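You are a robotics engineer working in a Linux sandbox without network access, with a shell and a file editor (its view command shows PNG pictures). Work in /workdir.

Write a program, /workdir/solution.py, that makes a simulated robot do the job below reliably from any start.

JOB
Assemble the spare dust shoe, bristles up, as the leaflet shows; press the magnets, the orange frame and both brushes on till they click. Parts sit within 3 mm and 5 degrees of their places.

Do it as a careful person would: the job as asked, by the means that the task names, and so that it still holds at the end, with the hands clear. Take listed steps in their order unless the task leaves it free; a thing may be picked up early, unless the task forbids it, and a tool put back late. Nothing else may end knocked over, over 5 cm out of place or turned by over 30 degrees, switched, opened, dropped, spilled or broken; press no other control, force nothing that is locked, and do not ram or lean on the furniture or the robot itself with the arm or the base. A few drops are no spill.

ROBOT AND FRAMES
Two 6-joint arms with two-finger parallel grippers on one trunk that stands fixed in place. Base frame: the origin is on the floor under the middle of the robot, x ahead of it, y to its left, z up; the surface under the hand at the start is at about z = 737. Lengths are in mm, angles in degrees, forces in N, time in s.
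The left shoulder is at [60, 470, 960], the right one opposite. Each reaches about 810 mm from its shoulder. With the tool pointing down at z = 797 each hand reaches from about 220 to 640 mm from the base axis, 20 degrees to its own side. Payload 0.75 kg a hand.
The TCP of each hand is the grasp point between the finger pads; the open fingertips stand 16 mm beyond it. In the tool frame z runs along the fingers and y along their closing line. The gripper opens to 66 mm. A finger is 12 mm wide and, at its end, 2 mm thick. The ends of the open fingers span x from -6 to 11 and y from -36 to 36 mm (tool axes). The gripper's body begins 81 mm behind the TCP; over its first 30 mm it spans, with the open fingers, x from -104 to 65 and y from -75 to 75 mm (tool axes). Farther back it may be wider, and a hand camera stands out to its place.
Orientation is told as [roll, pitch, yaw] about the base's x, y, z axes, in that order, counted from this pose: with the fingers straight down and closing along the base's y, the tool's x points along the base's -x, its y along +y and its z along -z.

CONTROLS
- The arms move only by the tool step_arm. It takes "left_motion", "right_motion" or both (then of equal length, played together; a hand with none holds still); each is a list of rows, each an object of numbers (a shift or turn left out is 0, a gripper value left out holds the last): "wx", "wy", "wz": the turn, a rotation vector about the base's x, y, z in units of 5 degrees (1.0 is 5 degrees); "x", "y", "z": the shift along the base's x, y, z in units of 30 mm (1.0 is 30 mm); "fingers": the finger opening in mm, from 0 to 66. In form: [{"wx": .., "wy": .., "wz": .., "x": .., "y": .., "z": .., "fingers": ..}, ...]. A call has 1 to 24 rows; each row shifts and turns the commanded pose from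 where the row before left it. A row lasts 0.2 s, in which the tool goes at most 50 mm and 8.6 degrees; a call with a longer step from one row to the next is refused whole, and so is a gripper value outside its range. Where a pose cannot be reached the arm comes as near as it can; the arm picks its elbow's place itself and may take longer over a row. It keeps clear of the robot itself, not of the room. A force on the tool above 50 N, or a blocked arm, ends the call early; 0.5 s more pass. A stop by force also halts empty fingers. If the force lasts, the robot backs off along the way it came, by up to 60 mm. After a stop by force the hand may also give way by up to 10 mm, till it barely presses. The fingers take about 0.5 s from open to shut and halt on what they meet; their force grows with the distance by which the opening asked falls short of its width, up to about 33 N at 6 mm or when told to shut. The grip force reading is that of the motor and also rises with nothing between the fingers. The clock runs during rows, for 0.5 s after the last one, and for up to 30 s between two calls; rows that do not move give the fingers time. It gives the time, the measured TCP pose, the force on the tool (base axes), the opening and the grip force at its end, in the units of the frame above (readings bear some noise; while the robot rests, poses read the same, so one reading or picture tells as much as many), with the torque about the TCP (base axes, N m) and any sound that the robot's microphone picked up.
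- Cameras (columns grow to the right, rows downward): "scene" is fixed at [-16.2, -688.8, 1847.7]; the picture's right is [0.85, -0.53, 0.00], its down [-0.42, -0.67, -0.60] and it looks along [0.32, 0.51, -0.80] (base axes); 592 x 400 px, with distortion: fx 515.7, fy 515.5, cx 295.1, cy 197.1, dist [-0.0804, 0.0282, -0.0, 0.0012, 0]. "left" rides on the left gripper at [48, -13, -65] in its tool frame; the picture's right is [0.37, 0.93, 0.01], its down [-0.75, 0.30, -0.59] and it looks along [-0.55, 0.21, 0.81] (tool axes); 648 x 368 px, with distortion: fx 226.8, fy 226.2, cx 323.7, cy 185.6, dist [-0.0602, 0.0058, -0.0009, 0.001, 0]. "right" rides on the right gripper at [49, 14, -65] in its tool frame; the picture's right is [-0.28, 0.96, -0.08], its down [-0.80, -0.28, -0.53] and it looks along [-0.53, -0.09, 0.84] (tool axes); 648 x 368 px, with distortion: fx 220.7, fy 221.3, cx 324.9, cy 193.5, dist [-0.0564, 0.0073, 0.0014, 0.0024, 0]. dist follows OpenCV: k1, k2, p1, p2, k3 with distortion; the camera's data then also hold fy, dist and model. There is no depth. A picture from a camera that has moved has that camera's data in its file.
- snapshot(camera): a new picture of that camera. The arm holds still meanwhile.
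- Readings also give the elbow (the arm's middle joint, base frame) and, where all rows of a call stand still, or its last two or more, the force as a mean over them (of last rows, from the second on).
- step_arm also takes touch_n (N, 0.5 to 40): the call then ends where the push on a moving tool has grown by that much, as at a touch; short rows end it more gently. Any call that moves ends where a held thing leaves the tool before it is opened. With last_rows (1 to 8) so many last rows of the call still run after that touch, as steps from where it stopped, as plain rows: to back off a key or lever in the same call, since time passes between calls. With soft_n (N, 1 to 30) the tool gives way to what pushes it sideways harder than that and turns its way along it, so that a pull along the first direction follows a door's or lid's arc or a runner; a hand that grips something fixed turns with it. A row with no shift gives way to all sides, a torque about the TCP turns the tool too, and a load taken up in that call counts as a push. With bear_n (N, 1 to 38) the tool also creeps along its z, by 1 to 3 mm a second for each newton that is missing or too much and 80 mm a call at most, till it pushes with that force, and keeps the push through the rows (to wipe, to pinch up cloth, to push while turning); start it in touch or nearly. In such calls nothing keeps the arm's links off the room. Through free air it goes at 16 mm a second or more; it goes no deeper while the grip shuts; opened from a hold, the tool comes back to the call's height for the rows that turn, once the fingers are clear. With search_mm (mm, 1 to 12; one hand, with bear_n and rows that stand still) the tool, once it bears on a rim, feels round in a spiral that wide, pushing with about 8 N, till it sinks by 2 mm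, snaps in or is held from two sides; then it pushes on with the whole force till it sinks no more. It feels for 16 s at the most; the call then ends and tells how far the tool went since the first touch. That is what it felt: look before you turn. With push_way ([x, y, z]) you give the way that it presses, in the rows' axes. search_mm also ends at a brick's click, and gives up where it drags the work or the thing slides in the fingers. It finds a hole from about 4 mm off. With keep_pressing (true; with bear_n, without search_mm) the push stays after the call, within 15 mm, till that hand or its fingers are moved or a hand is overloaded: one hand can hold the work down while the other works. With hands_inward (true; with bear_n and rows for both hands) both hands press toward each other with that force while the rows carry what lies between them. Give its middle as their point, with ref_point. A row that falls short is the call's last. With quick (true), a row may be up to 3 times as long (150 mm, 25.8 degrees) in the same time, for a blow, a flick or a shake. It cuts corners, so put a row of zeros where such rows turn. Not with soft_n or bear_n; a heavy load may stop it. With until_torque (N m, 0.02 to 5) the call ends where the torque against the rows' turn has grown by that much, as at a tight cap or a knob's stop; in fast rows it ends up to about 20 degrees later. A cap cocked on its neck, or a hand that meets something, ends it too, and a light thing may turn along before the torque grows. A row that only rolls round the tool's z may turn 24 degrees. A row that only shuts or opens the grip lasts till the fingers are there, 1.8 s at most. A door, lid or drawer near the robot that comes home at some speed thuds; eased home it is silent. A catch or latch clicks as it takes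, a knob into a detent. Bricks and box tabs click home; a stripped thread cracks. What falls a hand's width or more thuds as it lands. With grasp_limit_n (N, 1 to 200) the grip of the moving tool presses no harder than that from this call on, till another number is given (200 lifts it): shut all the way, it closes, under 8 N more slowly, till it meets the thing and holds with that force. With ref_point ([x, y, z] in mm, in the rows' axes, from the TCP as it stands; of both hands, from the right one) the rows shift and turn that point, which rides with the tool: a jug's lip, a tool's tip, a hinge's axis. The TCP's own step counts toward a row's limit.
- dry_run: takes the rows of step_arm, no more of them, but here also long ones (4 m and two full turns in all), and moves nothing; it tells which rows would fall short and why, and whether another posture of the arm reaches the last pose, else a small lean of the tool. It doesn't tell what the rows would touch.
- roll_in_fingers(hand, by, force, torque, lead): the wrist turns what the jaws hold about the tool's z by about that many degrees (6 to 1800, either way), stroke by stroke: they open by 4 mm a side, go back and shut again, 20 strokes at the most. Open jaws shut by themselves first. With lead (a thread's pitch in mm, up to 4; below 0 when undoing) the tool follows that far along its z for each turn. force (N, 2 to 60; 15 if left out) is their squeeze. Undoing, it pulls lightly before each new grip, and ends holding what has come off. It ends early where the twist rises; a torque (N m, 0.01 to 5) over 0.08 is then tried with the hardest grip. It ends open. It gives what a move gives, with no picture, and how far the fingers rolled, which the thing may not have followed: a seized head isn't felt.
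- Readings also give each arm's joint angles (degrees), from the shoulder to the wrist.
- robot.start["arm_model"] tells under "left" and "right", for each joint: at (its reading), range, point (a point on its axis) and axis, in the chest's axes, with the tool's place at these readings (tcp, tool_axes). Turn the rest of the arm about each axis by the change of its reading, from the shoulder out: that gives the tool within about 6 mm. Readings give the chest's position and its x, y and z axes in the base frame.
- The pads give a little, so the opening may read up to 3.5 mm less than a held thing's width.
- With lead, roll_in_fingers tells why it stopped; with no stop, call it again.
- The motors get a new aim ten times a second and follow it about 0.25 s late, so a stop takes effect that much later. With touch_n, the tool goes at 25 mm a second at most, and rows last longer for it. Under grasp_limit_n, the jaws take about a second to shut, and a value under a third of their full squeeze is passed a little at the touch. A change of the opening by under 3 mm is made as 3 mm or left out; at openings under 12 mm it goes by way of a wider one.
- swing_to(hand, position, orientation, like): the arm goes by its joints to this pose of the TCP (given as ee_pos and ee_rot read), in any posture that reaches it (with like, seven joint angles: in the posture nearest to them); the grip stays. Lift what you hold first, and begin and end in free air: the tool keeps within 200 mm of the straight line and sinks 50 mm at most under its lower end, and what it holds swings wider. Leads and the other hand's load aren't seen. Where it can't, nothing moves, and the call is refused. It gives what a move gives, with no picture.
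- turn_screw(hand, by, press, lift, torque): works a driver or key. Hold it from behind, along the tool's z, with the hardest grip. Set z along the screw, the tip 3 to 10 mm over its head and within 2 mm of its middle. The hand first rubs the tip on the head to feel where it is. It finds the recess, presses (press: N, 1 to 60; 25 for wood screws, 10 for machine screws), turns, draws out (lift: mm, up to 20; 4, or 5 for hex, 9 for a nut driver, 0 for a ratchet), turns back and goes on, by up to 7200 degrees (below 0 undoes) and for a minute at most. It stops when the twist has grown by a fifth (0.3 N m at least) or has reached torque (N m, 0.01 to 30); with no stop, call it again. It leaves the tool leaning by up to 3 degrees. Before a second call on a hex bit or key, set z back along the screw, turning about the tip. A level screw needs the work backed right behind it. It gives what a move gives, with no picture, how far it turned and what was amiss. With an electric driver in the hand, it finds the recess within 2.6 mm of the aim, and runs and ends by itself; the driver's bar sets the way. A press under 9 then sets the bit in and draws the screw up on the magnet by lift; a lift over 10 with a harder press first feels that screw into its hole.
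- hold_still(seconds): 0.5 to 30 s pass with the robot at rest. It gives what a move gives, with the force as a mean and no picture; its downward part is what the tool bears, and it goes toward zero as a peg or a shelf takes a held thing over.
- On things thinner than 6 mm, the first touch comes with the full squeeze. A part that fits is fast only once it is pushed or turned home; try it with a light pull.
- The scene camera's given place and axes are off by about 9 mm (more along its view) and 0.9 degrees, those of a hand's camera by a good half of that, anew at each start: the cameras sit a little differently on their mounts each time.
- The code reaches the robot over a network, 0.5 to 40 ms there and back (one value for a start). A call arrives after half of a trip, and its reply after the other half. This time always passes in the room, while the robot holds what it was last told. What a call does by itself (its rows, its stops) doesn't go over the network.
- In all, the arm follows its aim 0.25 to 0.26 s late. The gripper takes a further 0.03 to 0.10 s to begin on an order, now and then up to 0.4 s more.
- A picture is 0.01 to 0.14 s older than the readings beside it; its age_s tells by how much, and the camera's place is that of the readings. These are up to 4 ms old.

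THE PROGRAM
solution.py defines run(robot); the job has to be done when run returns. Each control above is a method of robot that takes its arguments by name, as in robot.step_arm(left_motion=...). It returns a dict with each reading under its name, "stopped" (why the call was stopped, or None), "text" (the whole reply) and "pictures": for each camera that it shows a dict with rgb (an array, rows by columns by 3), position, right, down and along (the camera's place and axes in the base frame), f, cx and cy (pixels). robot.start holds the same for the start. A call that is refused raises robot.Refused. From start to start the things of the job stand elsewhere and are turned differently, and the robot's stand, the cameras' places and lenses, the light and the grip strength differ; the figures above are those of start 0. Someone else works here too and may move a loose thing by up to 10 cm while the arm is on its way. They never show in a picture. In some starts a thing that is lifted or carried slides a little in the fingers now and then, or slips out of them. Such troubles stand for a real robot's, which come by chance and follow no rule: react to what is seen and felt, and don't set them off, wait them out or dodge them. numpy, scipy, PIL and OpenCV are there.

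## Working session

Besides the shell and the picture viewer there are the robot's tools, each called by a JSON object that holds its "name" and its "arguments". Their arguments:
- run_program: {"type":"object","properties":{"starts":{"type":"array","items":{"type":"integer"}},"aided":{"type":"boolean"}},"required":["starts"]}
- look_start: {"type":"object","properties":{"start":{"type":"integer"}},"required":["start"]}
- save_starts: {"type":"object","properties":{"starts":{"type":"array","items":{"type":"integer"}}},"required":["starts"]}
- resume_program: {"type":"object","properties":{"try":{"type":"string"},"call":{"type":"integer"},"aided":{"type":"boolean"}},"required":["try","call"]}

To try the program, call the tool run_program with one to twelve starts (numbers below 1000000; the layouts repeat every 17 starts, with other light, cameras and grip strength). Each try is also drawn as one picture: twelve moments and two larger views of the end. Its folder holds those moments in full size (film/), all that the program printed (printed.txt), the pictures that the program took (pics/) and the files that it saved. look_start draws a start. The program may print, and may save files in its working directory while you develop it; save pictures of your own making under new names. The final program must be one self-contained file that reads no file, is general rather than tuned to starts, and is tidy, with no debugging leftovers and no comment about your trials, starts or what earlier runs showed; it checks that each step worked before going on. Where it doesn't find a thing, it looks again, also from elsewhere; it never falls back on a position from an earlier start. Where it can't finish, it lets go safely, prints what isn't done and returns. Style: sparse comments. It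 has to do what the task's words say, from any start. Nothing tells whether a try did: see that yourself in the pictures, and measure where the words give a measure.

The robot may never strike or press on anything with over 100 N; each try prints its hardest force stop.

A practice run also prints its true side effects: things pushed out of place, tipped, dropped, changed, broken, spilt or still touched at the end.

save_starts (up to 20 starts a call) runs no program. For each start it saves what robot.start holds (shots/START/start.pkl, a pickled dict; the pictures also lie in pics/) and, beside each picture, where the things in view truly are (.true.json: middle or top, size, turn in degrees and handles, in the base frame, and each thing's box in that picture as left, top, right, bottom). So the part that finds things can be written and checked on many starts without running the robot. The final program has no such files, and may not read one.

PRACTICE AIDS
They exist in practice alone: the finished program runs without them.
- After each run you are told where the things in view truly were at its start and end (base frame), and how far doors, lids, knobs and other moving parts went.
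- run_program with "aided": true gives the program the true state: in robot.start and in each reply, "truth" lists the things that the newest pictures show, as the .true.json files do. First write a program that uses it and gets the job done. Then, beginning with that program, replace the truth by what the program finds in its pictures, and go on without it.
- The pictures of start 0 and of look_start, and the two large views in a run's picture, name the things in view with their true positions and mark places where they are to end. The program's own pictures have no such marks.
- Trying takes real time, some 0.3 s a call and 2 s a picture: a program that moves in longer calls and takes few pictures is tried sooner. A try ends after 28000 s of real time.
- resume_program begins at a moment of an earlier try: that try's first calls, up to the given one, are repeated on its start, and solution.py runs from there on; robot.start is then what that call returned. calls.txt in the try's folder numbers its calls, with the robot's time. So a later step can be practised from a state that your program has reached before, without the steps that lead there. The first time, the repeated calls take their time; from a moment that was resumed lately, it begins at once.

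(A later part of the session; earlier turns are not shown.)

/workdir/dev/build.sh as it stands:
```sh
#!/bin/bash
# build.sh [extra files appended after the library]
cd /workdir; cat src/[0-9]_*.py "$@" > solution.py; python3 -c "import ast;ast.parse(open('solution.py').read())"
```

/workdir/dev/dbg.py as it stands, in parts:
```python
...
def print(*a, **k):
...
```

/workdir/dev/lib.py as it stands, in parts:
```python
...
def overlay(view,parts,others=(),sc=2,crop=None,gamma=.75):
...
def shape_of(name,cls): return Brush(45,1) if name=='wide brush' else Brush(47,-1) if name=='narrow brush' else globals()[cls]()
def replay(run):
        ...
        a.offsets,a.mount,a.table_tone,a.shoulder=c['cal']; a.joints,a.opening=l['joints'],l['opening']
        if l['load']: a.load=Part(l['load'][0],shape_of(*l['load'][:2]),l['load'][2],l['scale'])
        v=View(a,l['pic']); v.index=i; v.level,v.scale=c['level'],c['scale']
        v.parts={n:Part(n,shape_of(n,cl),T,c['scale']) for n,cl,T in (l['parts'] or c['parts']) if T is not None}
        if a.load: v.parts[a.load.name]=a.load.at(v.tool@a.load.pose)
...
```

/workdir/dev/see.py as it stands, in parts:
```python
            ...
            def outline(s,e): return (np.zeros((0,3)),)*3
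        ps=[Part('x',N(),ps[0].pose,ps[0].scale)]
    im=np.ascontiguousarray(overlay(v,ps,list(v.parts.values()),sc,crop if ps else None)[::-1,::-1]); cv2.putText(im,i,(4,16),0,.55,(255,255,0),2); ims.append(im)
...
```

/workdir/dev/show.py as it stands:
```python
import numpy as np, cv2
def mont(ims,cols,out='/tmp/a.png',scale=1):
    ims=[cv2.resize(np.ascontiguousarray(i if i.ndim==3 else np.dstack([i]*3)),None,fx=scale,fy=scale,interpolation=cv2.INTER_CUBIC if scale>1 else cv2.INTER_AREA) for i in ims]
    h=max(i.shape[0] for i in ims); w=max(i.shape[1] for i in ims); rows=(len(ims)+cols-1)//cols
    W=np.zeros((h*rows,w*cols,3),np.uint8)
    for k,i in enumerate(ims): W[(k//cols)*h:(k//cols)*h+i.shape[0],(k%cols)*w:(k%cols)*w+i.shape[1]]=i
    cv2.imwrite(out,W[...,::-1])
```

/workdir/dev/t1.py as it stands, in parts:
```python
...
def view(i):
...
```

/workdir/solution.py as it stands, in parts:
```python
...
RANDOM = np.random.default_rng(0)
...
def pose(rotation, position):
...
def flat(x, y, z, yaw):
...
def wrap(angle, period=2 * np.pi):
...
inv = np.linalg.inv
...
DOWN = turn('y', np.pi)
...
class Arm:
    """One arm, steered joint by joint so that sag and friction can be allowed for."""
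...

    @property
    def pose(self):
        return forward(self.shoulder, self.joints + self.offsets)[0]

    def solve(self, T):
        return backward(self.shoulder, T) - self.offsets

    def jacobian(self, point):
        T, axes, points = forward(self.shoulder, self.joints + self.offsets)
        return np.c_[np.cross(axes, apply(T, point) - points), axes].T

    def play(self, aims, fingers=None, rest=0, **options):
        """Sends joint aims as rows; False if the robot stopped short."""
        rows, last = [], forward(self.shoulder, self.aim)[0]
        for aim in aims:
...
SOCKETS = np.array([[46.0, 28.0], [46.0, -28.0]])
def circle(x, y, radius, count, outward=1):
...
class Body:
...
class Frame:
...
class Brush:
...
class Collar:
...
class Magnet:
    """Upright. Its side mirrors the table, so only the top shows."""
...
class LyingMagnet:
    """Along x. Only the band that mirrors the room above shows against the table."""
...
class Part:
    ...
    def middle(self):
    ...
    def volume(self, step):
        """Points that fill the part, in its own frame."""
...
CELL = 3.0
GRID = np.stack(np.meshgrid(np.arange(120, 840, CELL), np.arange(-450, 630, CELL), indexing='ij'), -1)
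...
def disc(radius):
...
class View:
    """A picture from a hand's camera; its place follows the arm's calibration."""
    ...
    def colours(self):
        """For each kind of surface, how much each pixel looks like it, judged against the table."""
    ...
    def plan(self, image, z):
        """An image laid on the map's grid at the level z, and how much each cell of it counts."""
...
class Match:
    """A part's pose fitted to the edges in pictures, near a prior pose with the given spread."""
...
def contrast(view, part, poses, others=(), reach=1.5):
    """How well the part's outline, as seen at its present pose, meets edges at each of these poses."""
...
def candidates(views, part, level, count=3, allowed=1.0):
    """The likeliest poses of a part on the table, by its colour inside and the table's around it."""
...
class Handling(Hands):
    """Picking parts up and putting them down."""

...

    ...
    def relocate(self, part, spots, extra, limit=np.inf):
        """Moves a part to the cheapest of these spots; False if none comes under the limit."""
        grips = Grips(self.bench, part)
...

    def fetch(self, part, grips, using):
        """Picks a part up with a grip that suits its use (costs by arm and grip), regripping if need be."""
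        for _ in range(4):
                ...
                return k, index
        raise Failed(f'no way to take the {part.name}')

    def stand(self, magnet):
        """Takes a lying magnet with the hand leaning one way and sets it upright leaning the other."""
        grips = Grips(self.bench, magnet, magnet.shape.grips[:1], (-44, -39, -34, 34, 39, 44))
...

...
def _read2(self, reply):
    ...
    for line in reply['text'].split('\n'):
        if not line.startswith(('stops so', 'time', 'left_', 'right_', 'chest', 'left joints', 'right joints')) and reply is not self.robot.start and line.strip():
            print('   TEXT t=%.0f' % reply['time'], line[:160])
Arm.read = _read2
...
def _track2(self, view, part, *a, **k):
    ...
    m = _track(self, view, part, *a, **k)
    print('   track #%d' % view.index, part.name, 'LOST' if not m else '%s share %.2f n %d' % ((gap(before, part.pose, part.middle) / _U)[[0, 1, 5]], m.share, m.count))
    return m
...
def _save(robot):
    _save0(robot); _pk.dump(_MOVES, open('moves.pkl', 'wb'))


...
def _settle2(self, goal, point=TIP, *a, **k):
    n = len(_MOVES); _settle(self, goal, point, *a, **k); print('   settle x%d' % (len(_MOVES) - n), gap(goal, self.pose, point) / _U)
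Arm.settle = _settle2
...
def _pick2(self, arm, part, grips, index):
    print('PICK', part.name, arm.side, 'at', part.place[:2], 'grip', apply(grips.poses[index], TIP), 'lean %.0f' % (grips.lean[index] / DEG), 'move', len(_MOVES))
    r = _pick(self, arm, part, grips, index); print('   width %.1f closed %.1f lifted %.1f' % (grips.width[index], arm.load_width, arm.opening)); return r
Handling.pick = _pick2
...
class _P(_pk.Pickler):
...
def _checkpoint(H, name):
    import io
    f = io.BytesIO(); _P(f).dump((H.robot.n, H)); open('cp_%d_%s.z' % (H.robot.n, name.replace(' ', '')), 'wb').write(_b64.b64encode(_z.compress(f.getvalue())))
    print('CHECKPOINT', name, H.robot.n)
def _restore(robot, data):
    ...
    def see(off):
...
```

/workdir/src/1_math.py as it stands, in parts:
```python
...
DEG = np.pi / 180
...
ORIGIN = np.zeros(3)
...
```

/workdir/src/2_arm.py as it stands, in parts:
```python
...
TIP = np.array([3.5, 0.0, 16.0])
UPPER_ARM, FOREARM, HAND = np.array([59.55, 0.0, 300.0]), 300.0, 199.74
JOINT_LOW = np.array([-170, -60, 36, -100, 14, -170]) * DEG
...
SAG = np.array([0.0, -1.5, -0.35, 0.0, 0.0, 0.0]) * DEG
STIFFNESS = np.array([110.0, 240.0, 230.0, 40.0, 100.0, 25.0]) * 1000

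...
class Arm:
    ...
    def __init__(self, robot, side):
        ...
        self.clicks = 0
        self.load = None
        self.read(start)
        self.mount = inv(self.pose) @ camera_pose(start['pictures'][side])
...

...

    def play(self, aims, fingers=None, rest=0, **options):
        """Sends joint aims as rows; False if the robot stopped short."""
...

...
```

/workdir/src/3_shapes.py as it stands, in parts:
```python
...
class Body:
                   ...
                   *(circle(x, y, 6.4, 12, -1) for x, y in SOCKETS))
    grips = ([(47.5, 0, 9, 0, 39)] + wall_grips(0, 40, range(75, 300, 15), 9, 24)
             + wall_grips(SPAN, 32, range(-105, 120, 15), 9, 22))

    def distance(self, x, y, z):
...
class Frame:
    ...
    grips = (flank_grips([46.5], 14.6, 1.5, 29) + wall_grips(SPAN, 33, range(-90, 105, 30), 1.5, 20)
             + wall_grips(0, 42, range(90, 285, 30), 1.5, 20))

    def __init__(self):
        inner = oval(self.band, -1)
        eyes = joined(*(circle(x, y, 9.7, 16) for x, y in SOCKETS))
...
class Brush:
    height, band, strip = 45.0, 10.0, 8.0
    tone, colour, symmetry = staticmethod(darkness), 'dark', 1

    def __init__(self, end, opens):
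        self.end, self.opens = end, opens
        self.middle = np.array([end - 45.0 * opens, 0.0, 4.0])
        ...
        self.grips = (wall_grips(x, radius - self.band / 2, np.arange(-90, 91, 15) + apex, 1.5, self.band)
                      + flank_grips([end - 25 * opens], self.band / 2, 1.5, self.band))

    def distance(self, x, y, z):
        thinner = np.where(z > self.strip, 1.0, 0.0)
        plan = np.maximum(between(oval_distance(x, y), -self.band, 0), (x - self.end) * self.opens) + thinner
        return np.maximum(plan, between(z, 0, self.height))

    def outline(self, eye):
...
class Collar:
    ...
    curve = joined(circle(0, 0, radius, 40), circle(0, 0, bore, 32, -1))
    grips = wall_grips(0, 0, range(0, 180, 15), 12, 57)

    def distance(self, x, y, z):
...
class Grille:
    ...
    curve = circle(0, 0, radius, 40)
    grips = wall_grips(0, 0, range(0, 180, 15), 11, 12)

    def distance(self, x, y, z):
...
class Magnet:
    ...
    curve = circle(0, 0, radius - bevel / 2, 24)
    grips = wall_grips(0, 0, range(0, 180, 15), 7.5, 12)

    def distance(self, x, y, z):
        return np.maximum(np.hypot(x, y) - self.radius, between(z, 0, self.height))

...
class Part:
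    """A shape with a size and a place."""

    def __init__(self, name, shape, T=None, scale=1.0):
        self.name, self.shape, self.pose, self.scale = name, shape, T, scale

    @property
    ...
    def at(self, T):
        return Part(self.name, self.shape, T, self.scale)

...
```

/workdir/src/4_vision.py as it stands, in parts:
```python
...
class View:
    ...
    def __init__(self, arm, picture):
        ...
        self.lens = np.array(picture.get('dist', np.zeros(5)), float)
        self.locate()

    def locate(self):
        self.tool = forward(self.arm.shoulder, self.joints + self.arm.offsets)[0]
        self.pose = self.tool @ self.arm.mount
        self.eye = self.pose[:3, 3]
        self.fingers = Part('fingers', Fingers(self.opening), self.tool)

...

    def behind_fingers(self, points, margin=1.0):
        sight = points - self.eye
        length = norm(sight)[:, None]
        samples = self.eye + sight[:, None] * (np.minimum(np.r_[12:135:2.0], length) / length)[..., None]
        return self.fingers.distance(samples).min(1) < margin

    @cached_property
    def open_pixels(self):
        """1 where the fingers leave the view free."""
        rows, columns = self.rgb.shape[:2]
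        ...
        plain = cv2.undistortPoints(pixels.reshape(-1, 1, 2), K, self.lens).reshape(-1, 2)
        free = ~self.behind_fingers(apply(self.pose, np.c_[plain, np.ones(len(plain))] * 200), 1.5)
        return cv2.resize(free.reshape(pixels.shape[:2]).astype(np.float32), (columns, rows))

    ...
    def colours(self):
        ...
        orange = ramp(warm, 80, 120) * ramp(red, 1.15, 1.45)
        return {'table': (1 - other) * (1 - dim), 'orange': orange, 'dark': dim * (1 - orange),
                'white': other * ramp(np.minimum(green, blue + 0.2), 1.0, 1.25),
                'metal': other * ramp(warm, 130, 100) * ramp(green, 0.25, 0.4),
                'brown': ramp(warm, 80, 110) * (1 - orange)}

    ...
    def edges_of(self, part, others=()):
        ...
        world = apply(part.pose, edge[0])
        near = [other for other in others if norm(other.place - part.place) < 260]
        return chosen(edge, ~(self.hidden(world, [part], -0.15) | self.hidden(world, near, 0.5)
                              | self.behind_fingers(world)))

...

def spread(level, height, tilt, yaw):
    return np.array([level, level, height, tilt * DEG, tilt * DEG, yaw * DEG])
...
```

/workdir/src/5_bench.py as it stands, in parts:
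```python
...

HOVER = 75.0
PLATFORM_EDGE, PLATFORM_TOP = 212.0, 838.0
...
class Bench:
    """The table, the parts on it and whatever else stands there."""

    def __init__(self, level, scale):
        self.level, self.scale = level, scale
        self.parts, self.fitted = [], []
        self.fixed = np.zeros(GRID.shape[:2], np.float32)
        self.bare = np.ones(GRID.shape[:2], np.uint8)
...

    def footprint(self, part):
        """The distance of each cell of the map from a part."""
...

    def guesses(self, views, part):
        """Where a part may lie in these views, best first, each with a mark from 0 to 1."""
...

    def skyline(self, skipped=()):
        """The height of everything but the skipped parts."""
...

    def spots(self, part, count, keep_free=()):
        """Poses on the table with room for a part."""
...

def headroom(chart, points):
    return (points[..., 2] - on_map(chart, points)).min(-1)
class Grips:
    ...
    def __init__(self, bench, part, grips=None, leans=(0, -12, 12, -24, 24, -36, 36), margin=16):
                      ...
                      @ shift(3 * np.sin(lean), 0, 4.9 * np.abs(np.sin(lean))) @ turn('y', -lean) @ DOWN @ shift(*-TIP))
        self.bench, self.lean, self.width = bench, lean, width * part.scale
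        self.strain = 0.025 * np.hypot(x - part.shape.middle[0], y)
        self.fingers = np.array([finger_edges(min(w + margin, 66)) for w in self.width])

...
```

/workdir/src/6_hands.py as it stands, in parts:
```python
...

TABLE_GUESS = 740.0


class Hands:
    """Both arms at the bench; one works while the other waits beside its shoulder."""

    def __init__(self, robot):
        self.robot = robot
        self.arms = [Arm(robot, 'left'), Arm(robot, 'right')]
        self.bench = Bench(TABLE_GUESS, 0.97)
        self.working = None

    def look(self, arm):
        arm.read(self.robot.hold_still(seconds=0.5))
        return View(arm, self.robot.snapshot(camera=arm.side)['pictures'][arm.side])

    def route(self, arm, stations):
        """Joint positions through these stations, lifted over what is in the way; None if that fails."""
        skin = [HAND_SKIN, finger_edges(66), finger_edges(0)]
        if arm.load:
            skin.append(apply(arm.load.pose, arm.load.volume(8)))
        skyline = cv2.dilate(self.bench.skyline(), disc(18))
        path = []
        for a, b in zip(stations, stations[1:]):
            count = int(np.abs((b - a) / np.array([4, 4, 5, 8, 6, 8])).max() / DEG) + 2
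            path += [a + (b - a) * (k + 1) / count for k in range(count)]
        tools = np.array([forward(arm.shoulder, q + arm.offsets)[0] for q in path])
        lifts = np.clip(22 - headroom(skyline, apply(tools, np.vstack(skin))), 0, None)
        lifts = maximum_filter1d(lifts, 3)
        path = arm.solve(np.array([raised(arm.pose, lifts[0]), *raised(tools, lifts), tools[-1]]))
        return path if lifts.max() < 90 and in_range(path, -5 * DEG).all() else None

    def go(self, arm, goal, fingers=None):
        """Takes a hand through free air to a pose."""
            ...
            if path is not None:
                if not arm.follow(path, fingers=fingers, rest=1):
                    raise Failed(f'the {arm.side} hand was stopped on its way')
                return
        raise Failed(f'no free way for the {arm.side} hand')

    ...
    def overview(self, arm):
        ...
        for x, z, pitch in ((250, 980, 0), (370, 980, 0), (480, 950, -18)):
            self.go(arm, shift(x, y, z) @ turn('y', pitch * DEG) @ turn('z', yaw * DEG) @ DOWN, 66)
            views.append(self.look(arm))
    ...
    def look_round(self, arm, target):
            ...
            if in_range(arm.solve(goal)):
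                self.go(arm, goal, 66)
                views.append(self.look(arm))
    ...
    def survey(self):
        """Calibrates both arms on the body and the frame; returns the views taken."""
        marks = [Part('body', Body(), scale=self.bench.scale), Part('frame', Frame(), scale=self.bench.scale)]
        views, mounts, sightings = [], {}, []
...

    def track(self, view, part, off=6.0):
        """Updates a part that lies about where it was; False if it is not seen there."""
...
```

```bash
cd /workdir && cp -r src src_old && python3 - <<'E'
p='src/2_arm.py'; s=open(p).read()
i=s.index("    def play(self")
s=s[:i]+'''    def play(self, aims, fingers=None, rest=1):
        """Sends joint aims as rows."""
        rows, last = [], forward(self.shoulder, self.aim)[0]
        for aim in aims:
            T = forward(self.shoulder, aim)[0]
            step = gap(last, T)
            count = int(max(norm(step[:3]) / 48, norm(step[3:]) / (8.3 * DEG))) + 1
            step = step / count / np.repeat([30, 5 * DEG], 3)
            rows += [dict(zip(('x', 'y', 'z', 'wx', 'wy', 'wz'), map(float, step))) for _ in range(count)]
            last, self.aim = T, aim
        rows += [{'x': 0.0} for _ in range(rest)]
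        if fingers is not None:
            rows[0]['fingers'] = float(np.clip(fingers, 0, WIDE_OPEN))
        for first in range(0, len(rows), 24):
            reply = self.robot.step_arm(**{f'{self.side}_motion': rows[first:first + 24]})
            self.read(reply)
            if reply['stopped']:
                self.aim = self.aim_for(self.joints, 0)
                self.doubt[:, 0, 0] += DEG ** 2
                raise Failed(f'the {self.side} hand was stopped')

    def aim_for(self, q, heading):
        """The aim that brings the joints to rest at q when they come from the given side."""
        return q + (self.lead[:, 0] + heading * self.lead[:, 1]) * self.weight_on(q)

    @staticmethod
    def weight_on(q):
        reach = 306 * np.sin(q[1] + 0.196) + FOREARM * np.sin(q[1] + q[2])
        return np.array([1, 0.2 + 0.8 * reach / 540, 1, 1, 1, 1])

    def follow(self, path, free=True, fingers=None):
        """Runs through joint positions; in free air it learns how far each joint trails its aim."""
        aims, before, last = [], self.joints, self.joints.copy()
        moved, turning = np.zeros(6, bool), before
        for q in path:
            moving = np.abs(q - last) > 0.03 * DEG
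            turning = np.where(moving & (np.sign(q - last) != self.heading), last, turning)
            self.heading[moving], last[moving] = np.sign(q - last)[moving], q[moving]
            moved |= moving
            aims.append(np.where(moved, self.aim_for(last, self.heading), self.aim))
        self.play(aims, fingers)
        self.doubt += np.diag([1, 0.01]) * (0.02 * DEG + 0.006 * np.abs(self.joints - before)[:5].max()) ** 2
        error = (self.aim - self.aim_for(self.joints, self.heading)) / self.weight_on(self.joints)
        slid = (self.joints - turning) * self.heading > 0.2 * DEG
        for j in np.nonzero(free & moved & (slid | (error * self.heading > 0)))[0]:
            way = np.array([1, self.heading[j]])
            gain = self.doubt[j] @ way / (way @ self.doubt[j] @ way + JITTER[j] ** 2)
            self.lead[j] += gain * np.clip(error[j], -DEG, DEG)
            self.doubt[j] -= np.outer(gain, way @ self.doubt[j])

    def line(self, goal, pace=12.0, free=True, fingers=None):
        """Moves the fingertips straight to a pose, pace mm a row."""
        start, twist = self.pose, gap(self.pose, goal, TIP)
        count = int(max(norm(twist[:3]) / pace, norm(twist[3:]) / (0.4 * pace * DEG))) + 1
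        path = self.solve(np.array([twisted(start, twist * (k + 1) / count, TIP) for k in range(count)]))
        if not in_range(path, -8 * DEG).all():
            raise Failed(f'the {self.side} arm does not reach')
        lead = self.lead.copy()
        self.follow(path, free, fingers)
        if free and twist[2] < 0 and gap(goal, self.pose, TIP)[2] > 8:
            self.lead = lead
            raise Failed(f'the {self.side} hand met something')

    def approach(self, goal, depth=0.0, away=ORIGIN):
        """Comes down to a pose, every joint sliding in from the same side each time, and goes on by depth."""
        path = self.solve(raised(goal, np.r_[6, 10, 10, 6, 3, np.linspace(0, -depth, 3 if depth else 1)]))
        run = self.solve(shift(*away) @ raised(goal, 10)) - path[4]
        run = np.where(run < -0.02 * DEG, np.minimum(run, -RUN_UP), np.maximum(run, RUN_UP))
        path[1:4] = path[4] + np.outer([1, 1, 0.45], run)
        self.follow(path, free=False)

    def settle(self, goal, point=TIP, within=0.8, tries=4, away=ORIGIN):
        """Approaches until a point of the tool is in place; returns the twist to add to such a goal."""
        trim = np.zeros(6)
        for attempt in range(tries):
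            self.approach(twisted(goal, trim, point), away=away)
            error = gap(self.pose, goal, point)
            trim += np.clip(error, -3, 3) / (1.2 + 0.6 * attempt)
            if norm(error[:2]) < within and abs(error[2]) < 1.1:
                break
        return trim

    def bear(self, force, point=TIP):
        """Pushes straight down with this force from where the tool stands."""
        torque = self.jacobian(point)[2] * -force
        heading = np.clip(torque / 1500, -1, 1)
        aim = self.aim_for(self.joints, heading) + torque / STIFFNESS
        self.heading = np.where(np.abs(heading) > 0.5, np.sign(heading), self.heading)
        self.play([(self.aim + aim) / 2, aim], rest=2)

    def fingers(self, opening):
        self.play([], opening, rest=3)
'''
s=s.replace("STIFFNESS =","RUN_UP = np.array([0.3, 0.0, 0.4, 0.25, 0.0, 0.7]) * DEG\nSTIFFNESS =")
s=s.replace("UPPER_ARM, FOREARM, HAND =","WIDE_OPEN = 66.0\nUPPER_ARM, FOREARM, HAND =")
s=s.replace("        self.load = None\n","        self.load, self.load_width = None, 0.0\n        self.table_tone = 0.0\n")
open(p,'w').write(s)

p='src/3_shapes.py'; s=open(p).read()
s=s.replace("""    grips = ([(47.5, 0, 9, 0, 39)] + wall_grips(0, 40, range(75, 300, 15), 9, 24)
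             + wall_grips(SPAN, 32, range(-105, 120, 15), 9, 22))
""","""    grips = ([(48.5, 0, 5.5, 0, 40)] + wall_grips(0, 40.5, range(60, 315, 15), 5.5, 23)
             + wall_grips(SPAN, 31.5, range(-120, 135, 15), 5.5, 23))
""")
s=s.replace("""             + wall_grips(0, 42, range(90, 285, 30), 1.5, 20))
""","""             + wall_grips(0, 42, range(90, 285, 30), 1.5, 20))
    fitting_grips, entry, clicks, give = grips[:2], 9.0, True, 0.0
    presses = [[(x, 0, 10, np.pi / 2, 72)] for x in (44, 38, 50)]
""")
s=s.replace("""    tone, colour, symmetry = staticmethod(darkness), 'dark', 1

    def __init__(self, end, opens):""","""    tone, colour, symmetry = staticmethod(darkness), 'dark', 1
    entry, clicks, give = 7.0, True, 24.0

    def __init__(self, end, opens):""")
s=s.replace("""self.band / 2, 1.5, self.band))

""","""self.band / 2, 1.5, self.band))
        self.fitting_grips = self.grips[2:11]
        # The open fingers wedge between the two walls, near the brush's centre of mass.
        self.presses = [[(x, 0, self.height, np.pi / 2, opening)] for x, opening in
                        (((-7, 68), (-14, 62), (0, 70)) if opens > 0 else ((82, 54), (62, 58), (92, 50)))]

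""")
s=s.replace("""    grips = wall_grips(0, 0, range(0, 180, 15), 12, 57)
""","""    grips = wall_grips(0, 0, range(0, 180, 15), 13.5, 57)
    fitting_grips, entry, clicks, give = grips, 12.0, False, 0.0
    presses = [[(x, y, z, a + np.pi / 2, 0) for x, y, z, a, _ in wall_grips(0, 26.7, range(0, 360, 30), 22, 0)]]
""")
s=s.replace("""    grips = wall_grips(0, 0, range(0, 180, 15), 11, 12)
""","""    grips = wall_grips(0, 0, range(0, 180, 15), 10, 12)
    fitting_grips, entry, clicks, give = grips, 6.0, False, 0.0
    presses = [wall_grips(0, 0, range(0, 180, 30), height, 0)]
""")
s=s.replace("""    grips = wall_grips(0, 0, range(0, 180, 15), 7.5, 12)
""","""    grips = wall_grips(0, 0, range(0, 180, 15), 7.5, 12)
    fitting_grips, entry, clicks, give = grips, 6.0, True, 0.0
    presses = [wall_grips(0, 0, range(0, 180, 30), height, 0)] * 3
""")
s=s.replace('''    """A shape with a size and a place."""

    def __init__(self, name, shape, T=None, scale=1.0):
        self.name, self.shape, self.pose, self.scale = name, shape, T, scale
''','''    """A shape with a size, a pose (None while unknown or held) and a seat on the body."""

    def __init__(self, name, shape, scale=1.0, T=None, seat=ORIGIN):
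        self.name, self.shape, self.scale, self.pose = name, shape, scale, T
        self.seat = shift(*np.multiply(seat, scale))
''')
s=s.replace("return Part(self.name, self.shape, T, self.scale)","return Part(self.name, self.shape, self.scale, T)")
open(p,'w').write(s)

p='src/4_vision.py'; s=open(p).read()
s=s.replace("""        self.locate()

    def locate""","""        self.locate()
        self.load = [arm.load.at(self.tool @ arm.load.pose)] if arm.load else []

    def locate""")
s=s.replace("Part('fingers', Fingers(self.opening), self.tool)","Part('fingers', Fingers(self.opening), T=self.tool)")
s=s.replace("""    def behind_fingers(self, points, margin=1.0):
        sight = points - self.eye
        length = norm(sight)[:, None]
        samples = self.eye + sight[:, None] * (np.minimum(np.r_[12:135:2.0], length) / length)[..., None]
        return self.fingers.distance(samples).min(1) < margin
""","""    def behind(self, thing, points, margin=1.0, depth=135):
        sight = points - self.eye
        length = norm(sight)[:, None]
        samples = self.eye + sight[:, None] * (np.minimum(np.linspace(12, depth, 62), length) / length)[..., None]
        return thing.distance(samples).min(1) < margin
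""")
s=s.replace('"""1 where the fingers leave the view free."""','"""1 where the fingers and their load leave the view free."""')
s=s.replace("""        free = ~self.behind_fingers(apply(self.pose, np.c_[plain, np.ones(len(plain))] * 200), 1.5)
""","""        far = apply(self.pose, np.c_[plain, np.ones(len(plain))] * 250)
        free = ~self.behind(self.fingers, far, 1.5)
        for load in self.load:
            free &= ~self.behind(load, far, 5, 250)
""")
s=s.replace("""        near = [other for other in others if norm(other.place - part.place) < 260]
""","""        near = [other for other in [*others, *self.load]
                if other.name != part.name and norm(other.place - part.place) < 260]
""")
s=s.replace("self.behind_fingers(world)","self.behind(self.fingers, world)")
s=s.replace("""'orange': orange, 'dark': dim * (1 - orange),""","""'thing': other, 'orange': orange, 'dark': dim * (1 - orange),""")
s=s.replace("""ramp(green, 0.25, 0.4),
                'brown': ramp(warm, 80, 110) * (1 - orange)}""","""ramp(green, 0.25, 0.4)}""")
s=s.replace('''def spread(level,''','''def along_spokes(view, grille):
    """The grille's pose, turned so that its x axis runs along one of the eight spokes."""
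    angle = np.tile(np.arange(96) * np.pi / 48, 3)
    ring = np.c_[np.cos(angle), np.sin(angle)] * np.repeat([12, 14, 16], 96)[:, None]
    points = apply(grille.pose, np.c_[ring, np.full(len(ring), Grille.deck)] * grille.scale)
    pixels = view.project(points)
    shown = view.inside(pixels) & ~view.behind(view.fingers, points) & ~view.hidden(points + UP, [grille])
    if shown.sum() < 60:
        return grille.pose
    tone = greyness(view.sample(pixels[None]))[0, shown]
    return grille.pose @ turn('z', np.angle((tone - tone.mean()) @ np.exp(8j * angle[shown])) / 8)


def spread(level,''')
open(p,'w').write(s)

p='dev/lib.py'; s=open(p).read()
s=s.replace("shape_of(*l['load'][:2]),l['load'][2],l['scale'])","shape_of(*l['load'][:2]),l['scale'],l['load'][2])").replace("shape_of(n,cl),T,c['scale'])","shape_of(n,cl),c['scale'],T)")
open(p,'w').write(s)
p='dev/see.py'; s=open(p).read()
s=s.replace("ps[0].pose,ps[0].scale)","ps[0].scale,ps[0].pose)")
open(p,'w').write(s)
E
cd dev; cat > t8.py <<'E'
from lib import *
class HH(Hands):
    def __init__(s): pass
H=HH(); ims=[]
for run in('013','015'):
  vs=replay(run)
  for v in vs:
    g=v.parts.get('grille')
    if g and norm(g.place-v.eye)<200 and v.index>13:
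        H.bench=Bench(v.level,v.scale); r=H.track(v,g,4)
        T=along_spokes(v,g); print(run,v.index,bool(v.arm.load),round(norm(g.place-v.eye)),r and round(r.share,2),'spoke',round(yaw_of(T)/DEG%45,1),'rel tool',round((yaw_of(T)-yaw_of(v.tool))/DEG%45,1), 'rel body',round((yaw_of(T)-yaw_of(v.parts['body'].pose))/DEG%45,1))
        if run=='013' and len(ims)<12 and (v.arm.load or norm(g.place-v.tool[:3,3])<110 and v.index>55): ims.append(overlay(v,[g],[],2,150))
mont(ims,6)
E
python3 t8.py
```

```text
013 26 True 191 None spoke 42.3 rel tool 36.7 rel body 37.7
013 27 True 188 None spoke 42.3 rel tool 37.2 rel body 37.8
013 28 True 187 None spoke 42.3 rel tool 37.1 rel body 37.8
013 31 False 172 1.0 spoke 3.3 rel tool 22.2 rel body 43.5
013 33 False 176 0.94 spoke 4.4 rel tool 20.4 rel body 44.7
013 34 False 158 0.78 spoke 4.6 rel tool 16.4 rel body 44.9
013 35 False 110 None spoke 42.3 rel tool 22.6 rel body 37.6
013 36 False 61 None spoke 42.3 rel tool 17.2 rel body 37.6
013 37 False 42 None spoke 42.3 rel tool 19.9 rel body 37.6
013 45 True 199 None spoke 42.3 rel tool 37.7 rel body 37.8
013 58 False 139 1.0 spoke 2.3 rel tool 4.7 rel body 42.2
013 59 False 162 0.9 spoke 2.7 rel tool 20.8 rel body 42.6
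013 60 False 104 0.82 spoke 2.2 rel tool 19.7 rel body 42.0
013 61 False 90 0.96 spoke 1.8 rel tool 19.6 rel body 41.7
013 62 True 90 None spoke 18.3 rel tool 27.5 rel body 13.1
013 63 True 90 None spoke 10.2 rel tool 19.9 rel body 5.0
013 64 True 90 None spoke 10.3 rel tool 20.3 rel body 5.1
013 65 True 90 None spoke 10.9 rel tool 20.7 rel body 5.6
013 66 True 90 None spoke 11.1 rel tool 21.0 rel body 5.8
013 67 False 161 0.95 spoke 11.4 rel tool 21.1 rel body 6.2
013 68 False 153 0.97 spoke 11.4 rel tool 41.3 rel body 6.4
013 70 False 171 None spoke 5.3 rel tool 10.8 rel body 0.3
013 71 False 165 None spoke 5.3 rel tool 10.9 rel body 0.3
013 75 True 165 None spoke 34.7 rel tool 24.1 rel body 29.7
013 76 True 132 None spoke 5.3 rel tool 39.5 rel body 0.3
013 77 True 127 None spoke 5.3 rel tool 39.7 rel body 0.3
013 78 True 122 None spoke 5.3 rel tool 39.7 rel body 0.3
013 79 True 118 None spoke 5.3 rel tool 39.7 rel body 0.3
013 80 False 177 0.68 spoke 11.0 rel tool 0.5 rel body 6.0
015 24 False 172 1.0 spoke 3.1 rel tool 22.5 rel body 42.8
015 26 False 175 0.97 spoke 3.7 rel tool 19.9 rel body 43.4
015 27 False 158 0.72 spoke 4.3 rel tool 15.7 rel body 44.0
015 28 False 157 0.95 spoke 2.8 rel tool 35.8 rel body 42.5
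015 29 False 123 0.83 spoke 1.2 rel tool 36.6 rel body 40.9
015 30 False 119 None spoke 42.3 rel tool 33.1 rel body 37.0
015 38 True 200 None spoke 42.3 rel tool 37.2 rel body 37.3
015 51 False 138 1.0 spoke 3.3 rel tool 5.9 rel body 42.7
015 52 False 169 1.0 spoke 2.5 rel tool 5.3 rel body 41.9
015 53 False 121 1.0 spoke 2.6 rel tool 5.3 rel body 42.0
015 54 False 105 1.0 spoke 2.5 rel tool 4.9 rel body 41.9
015 55 True 106 0.72 spoke 36.5 rel tool 0.7 rel body 30.9
015 56 True 104 0.62 spoke 40.9 rel tool 4.9 rel body 35.3
015 57 True 105 None spoke 41.7 rel tool 5.9 rel body 36.1
015 58 True 105 None spoke 41.1 rel tool 5.1 rel body 35.5
015 59 True 106 0.92 spoke 40.9 rel tool 5.0 rel body 35.3
015 60 False 173 1.0 spoke 41.2 rel tool 5.3 rel body 35.6
015 68 False 165 None spoke 35.7 rel tool 41.4 rel body 29.8
015 69 False 119 None spoke 35.7 rel tool 41.4 rel body 29.8
015 70 False 110 None spoke 35.7 rel tool 41.8 rel body 29.8
015 71 True 148 None spoke 44.8 rel tool 0.3 rel body 38.9
015 72 True 106 0.9 spoke 41.8 rel tool 41.7 rel body 36.0
015 73 True 99 0.76 spoke 41.6 rel tool 41.5 rel body 35.6
015 74 True 93 0.81 spoke 41.6 rel tool 41.8 rel body 35.7
015 75 True 90 0.9 spoke 40.6 rel tool 40.6 rel body 34.6
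015 76 False 158 None spoke 20.8 rel tool 20.9 rel body 14.8
015 77 False 143 0.82 spoke 40.6 rel tool 34.5 rel body 34.7
015 78 False 160 0.56 spoke 42.3 rel tool 36.2 rel body 36.3
```

View /tmp/a.png

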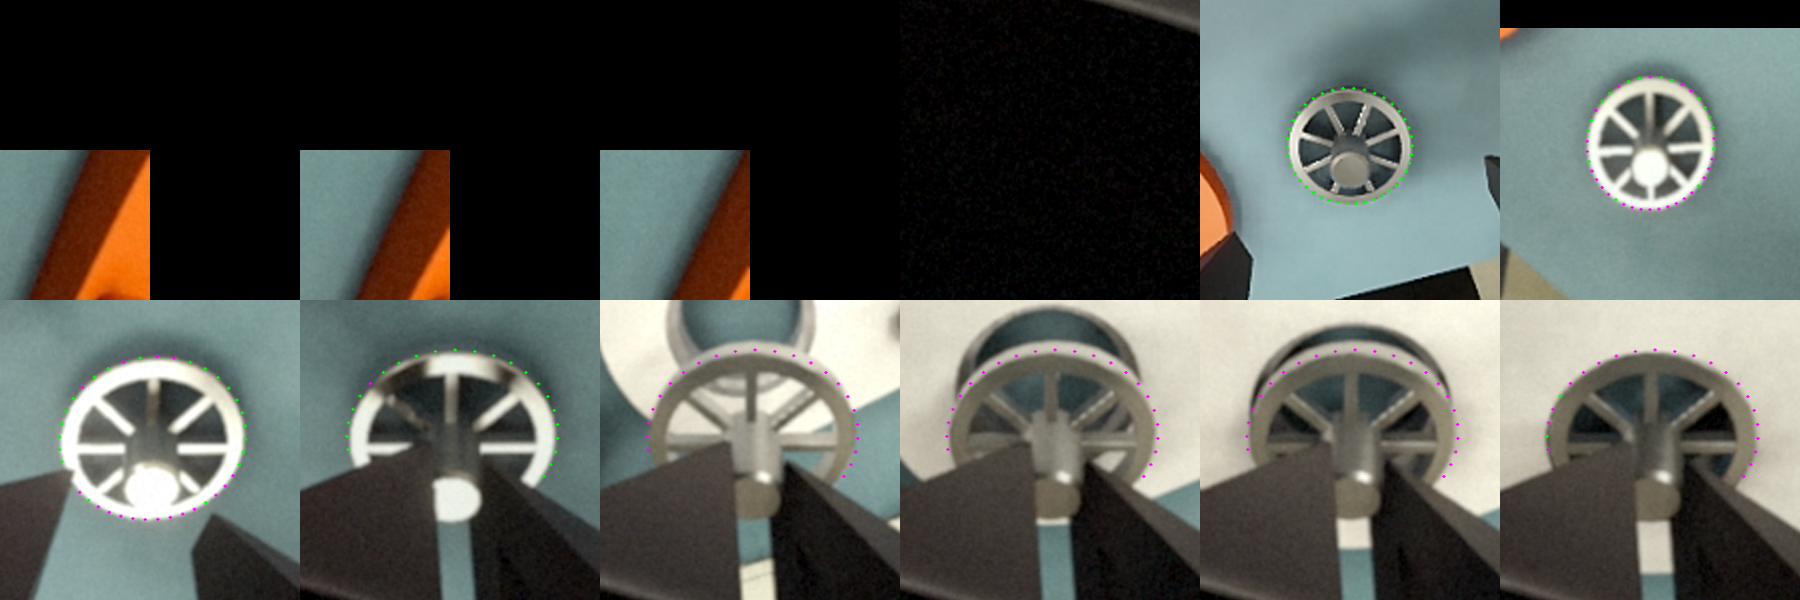

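```bash
cd /workdir && python3 - <<'E'
p='src/5_bench.py'; s=open(p).read()
s=s.replace('''    """The table, the parts on it and whatever else stands there."""

    def __init__(self, level, scale):
        self.level, self.scale = level, scale
        self.parts, self.fitted = [], []
''','''    """The table, the kit on it and whatever else stands there."""

    def __init__(self, level, scale):
        self.level, self.scale = level, scale
        self.body = Part('body', Body(), scale)
        self.frame = Part('frame', Frame(), scale, seat=(0, 0, 16))
        self.brushes = [Part('wide brush', Brush(45, 1), scale, seat=(0, 0, 26)),
                        Part('narrow brush', Brush(47, -1), scale, seat=(0, 0, 26))]
        self.inserts = [Part('collar', Collar(), scale, seat=(0, 0, 4)),
                        Part('grille', Grille(), scale, seat=(SPAN, 0, 10))]
        self.magnets = [Part(name, LyingMagnet(), scale, seat=(*socket, 10))
                        for name, socket in zip(('first magnet', 'second magnet'), SOCKETS)]
        self.parts = [self.body, self.frame, *self.brushes, *self.inserts, *self.magnets]
        self.shoe = [self.body]
''')
s=s.replace('''    def footprint(self, part):''','''    @property
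    def anchor(self):
        """The part by which the shoe is best seen."""
        return self.frame if self.frame in self.shoe else self.body

    def loose(self):
        return [part for part in self.parts if part not in self.shoe]

    def place(self, part, T):
        """Sets a part's pose; the parts of the shoe go together."""
        for member in self.shoe if part in self.shoe else [part]:
            member.pose = None if T is None else T @ inv(part.seat) @ member.seat

    def footprint(self, part):''')
i=s.index("    def guesses("); j=s.index("    def skyline(")
s=s[:i]+'''    def guesses(self, views, part, region=True):
        """Where a part may lie in these views, best first, each with a mark from 0 to 1."""
        others, found = self.others(part), []
        allowed = cv2.morphologyEx(self.bare, cv2.MORPH_CLOSE, disc(30)) * region
        for other in others:
            allowed = allowed * (self.footprint(other) > 3)
        level = self.level + part.seat[2, 3] * (part in self.shoe)
        for score, T in candidates(views, part, level, 6, allowed):
            loose = spread(5, 0.5, 0.1, 10 if part.shape.symmetry == 1 else 40)
            match = Match(views, part.at(T), loose, others, radii=(5, 4, 2.5, 2.5, 1.5))
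            points = apply(match.pose, part.volume(4))
            if all((other.distance(points) < 0).mean() < 0.15 for other in others):
                found.append((score * match.share, flat(*match.pose[:2, 3], level, yaw_of(match.pose))))
        return sorted(found, key=lambda guess: -guess[0])

    def track(self, view, part, off=6.0):
        """Updates a part that lies about where it was; returns the match, or None if it is not seen there."""
        shape, others = part.shape, self.others(part)
        steps = np.linspace(-off, off, 2 * int(off / 1.2) + 1)
        yaws = {1: np.linspace(-off, off, 5), 2: np.arange(-7, 8) * min(2 * off, 12)}.get(shape.symmetry, [0])
        starts = []
        for yaw in yaws:
            turned = twisted(part.pose, np.r_[0, 0, 0, 0, 0, yaw * DEG], part.middle)
            poses = shift(*np.array(list(itertools.product(steps, steps))).T, 0) @ turned
            scores = contrast(view, part.at(turned), poses, others, reach=2.0)
            starts.append((scores.max(), poses[scores.argmax()]))
        doubt = spread(off / 2, 0.02, 0.01, max(yaws[-1] / 2, 0.01))
        match = max((Match([view], part, doubt, others, start=start, radii=(4, 2.5, 1.5))
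                     for start in (part.pose, max(starts, key=lambda item: item[0])[1])), key=lambda m: m.share)
        if match.share < 0.55 or match.count <= (25 if shape.symmetry == 1 else 10):
            return None
        self.place(part, twisted(part.pose, gap(part.pose, match.pose, part.middle) * [1, 1, 0, 0, 0, 1], part.middle))
        if isinstance(shape, Grille):
            part.pose = along_spokes(view, part)
        return match

    def surprise(self, view):
        """What has changed, if the view shows the table in a part's place or a thing on the free table."""
        table = (view.colours['table'] * view.open_pixels).astype(np.float32)
        for part in self.others(None):
            if part.shape.colour != 'metal' and norm(part.place - view.eye) < 320:
                points = apply(part.pose, part.volume(2.5))
                pixels = view.project(points[part.distance(points) < -1.2][None, ::3])
                if np.mean(view.sample(pixels, table) * view.inside(pixels)) > 0.35:
                    return f'the {part.name} has moved'
        thing, weight = view.plan(view.colours['thing'], self.level)
        new = (thing > 0.8) & (weight > 0.5) & (cv2.erode(self.bare, disc(12)) > 0)
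        cells = np.c_[GRID[new], np.full(new.sum(), self.level + 1)]
        rays = cells[:, None] + (view.eye - cells)[:, None] * np.linspace(0, 1, 50)[:, None]
        new[new] = headroom(cv2.dilate(self.skyline(), disc(12)), rays) > 0
        new = cv2.morphologyEx(new.astype(np.uint8), cv2.MORPH_OPEN, disc(6))
        return 'something stands on the free table' if new.sum() > 50 else None

'''+s[j:]
i=s.index("    def spots("); j=s.index("def headroom(")
s=s[:i]+'''    def spots(self, part, count, region=True, skipped=()):
        """Poses with room for a part in a region of the table."""
        skipped = [other for other in self.parts if other.name == part.name or other in skipped]
        free = self.bare * region * (self.skyline(skipped) < self.level + 1)
        room = cv2.distanceTransform(free.astype(np.uint8), cv2.DIST_L2, 5) * CELL
        if room.max() <= ROOM:
            raise Failed(f'no room for the {part.name}')
        points = part.volume(6)
        cells = RANDOM.choice(GRID[room > ROOM], 12000)
        poses = flat(*cells.T, self.level, RANDOM.uniform(-np.pi, np.pi, len(cells))) @ shift(-part.middle[0], 0, 0)
        return poses[on_map(room, apply(poses, points[points[:, 2] < 1][::2])).min(1) > ROOM][:count]


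def around(point, radius):
    return norm(GRID - point[:2]) < radius


'''+s[j:]
s=s.replace("HOVER = 75.0","HOVER, ROOM = 75.0, 14.0")
s=s.replace("min(w + margin, 66)","min(w + margin, WIDE_OPEN)")
s=s.replace("""        self.bench, self.lean, self.width = bench, lean, width * part.scale
""","""        self.bench, self.lean, self.width = bench, np.abs(lean), width * part.scale
""")
open(p,'w').write(s)

p='src/6_hands.py'; s=open(p).read()
s=s[:s.index("    def track(")]
s=s.replace("""                if not arm.follow(path, fingers=fingers, rest=1):
                    raise Failed(f'the {arm.side} hand was stopped on its way')
                return
""","""                return arm.follow(path, fingers=None if arm.load else WIDE_OPEN)
""")
s=s.replace("def go(self, arm, goal, fingers=None):","def go(self, arm, goal):").replace(" @ DOWN, 66)"," @ DOWN)").replace("goal, 66)","goal)").replace("finger_edges(66)","finger_edges(WIDE_OPEN)")
s=s.replace("""[Part('body', Body(), scale=self.bench.scale), Part('frame', Frame(), scale=self.bench.scale)]""","[self.bench.body, self.bench.frame]")
s=s.replace("""        self.working = None

    def look""","""        self.working, self.wary = None, True

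    def look""")
s=s.replace("""        return View(arm, self.robot.snapshot(camera=arm.side)['pictures'][arm.side])
""",'''        return View(arm, self.robot.snapshot(camera=arm.side)['pictures'][arm.side])

    def watch(self, arm, part=None, off=6.0):
        """Looks whether all is as mapped, and brings one part's pose up to date; True if that was seen."""
        view = self.look(arm)
        match = part and self.bench.track(view, part, off)
        change = self.wary and self.bench.surprise(view)
        if change:
            raise Changed(change)
        return bool(match)

    def costs(self, grips, poses, skipped, only=(True, True)):
        """By arm, pose and grip; a little chance keeps a second try from repeating the first."""
        costs = np.array([grips.costs(arm, poses, skipped, use) for arm, use in zip(self.arms, only)])
        return costs + RANDOM.uniform(0, 0.15, (2, 1, len(grips.poses)))
''')
s=s.replace('''TABLE_GUESS = 740.0

''','''TABLE_GUESS = 740.0


class Changed(Failed):
    """The bench no longer looks as mapped."""


def cheapest(costs):
    return np.unravel_index(costs.argmin(), costs.shape)

''')
s+='''    def close_look(self, place, distance):
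        """A view of a place on the bench from near by, or None."""
        mark = Part('mark', Magnet(), T=shift(*place[:2], max(place[2], self.bench.level + 10)))
        grips = Grips(self.bench, mark, wall_grips(0, 0, range(0, 180, 15), 0, 50), np.arange(-48, 49, 12))
        grips.poses = grips.poses @ shift(0, 0, -distance)
        costs = self.costs(grips, [mark.pose], [])[:, 0] + 1.5 * grips.lean
        for cost, arm in zip(costs, self.arms):
            sights = (grips.poses @ arm.mount)[:, None, :3, 3] * np.linspace(0.1, 1, 40)[:, None]
            cost += 2 * (headroom(cv2.dilate(self.bench.skyline(), disc(9)), mark.pose[:3, 3] + sights) < 0)
            cost += 0.3 * (arm is not self.working) + 5 * bool(arm.load)
        k, index = cheapest(costs)
        if not np.isfinite(costs[k, index]):
            return None
        self.go(self.arms[k], mark.pose @ grips.poses[index])
        return self.look(self.arms[k])

    def confirm(self, part, T, views):
        """Looks closely whether a part lies near a pose; if so, it is placed there."""
        bench, place = self.bench, part.at(T).place
        view = self.close_look(place, 105 if part.shape.symmetry == 1 else 65)
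        if view is None:
            return False
        views.append(view)
        found = []
        for part.shape in forms(part):
            for guess in [T] + [guess for _, guess in bench.guesses([view], part, around(place, 25))[:2]]:
                bench.place(part, guess)
                match = bench.track(view, part)
                if match and match.share > 0.6:
                    found.append((match.share, part.shape, part.pose))
        _, part.shape, T = max(found, key=lambda item: item[0], default=(0, part.shape, None))
        bench.place(part, T)
        return T is not None

    def blind_spot(self, views, avoided):
        """The place where the most table is yet to be seen."""
        bench = self.bench
        plans = [view.plan(view.colours['table'], bench.level) for view in views]
        unseen = ramp(np.max([(table > 0.7) * weight for table, weight in plans], 0), 1.0, 0.0)
        unseen *= cv2.morphologyEx(bench.bare, cv2.MORPH_CLOSE, disc(30))
        for part in bench.others(None):
            unseen *= bench.footprint(part) > 5
        unseen = cv2.blur(unseen ** 3, (7, 7))
        for place in avoided:
            unseen *= ~around(place, 60)
        return np.r_[GRID[cheapest(-unseen)], bench.level]

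    def find(self, part, views, last=None):
        """Looks for a part where it was, then where the views suggest, then where they showed nothing."""
        if last is not None and self.confirm(part, last, views):
            return
        refuted, searched = [], []
        for _ in range(16):
            guesses = [(mark, part.shape, T) for part.shape in forms(part) for mark, T in self.bench.guesses(views, part)
                       if sum(norm(part.at(T).place[:2] - place[:2]) < 15 for place in refuted) < 1 + (mark > 0.3)]
            mark, part.shape, T = max(guesses, key=lambda guess: guess[0], default=(0, part.shape, None))
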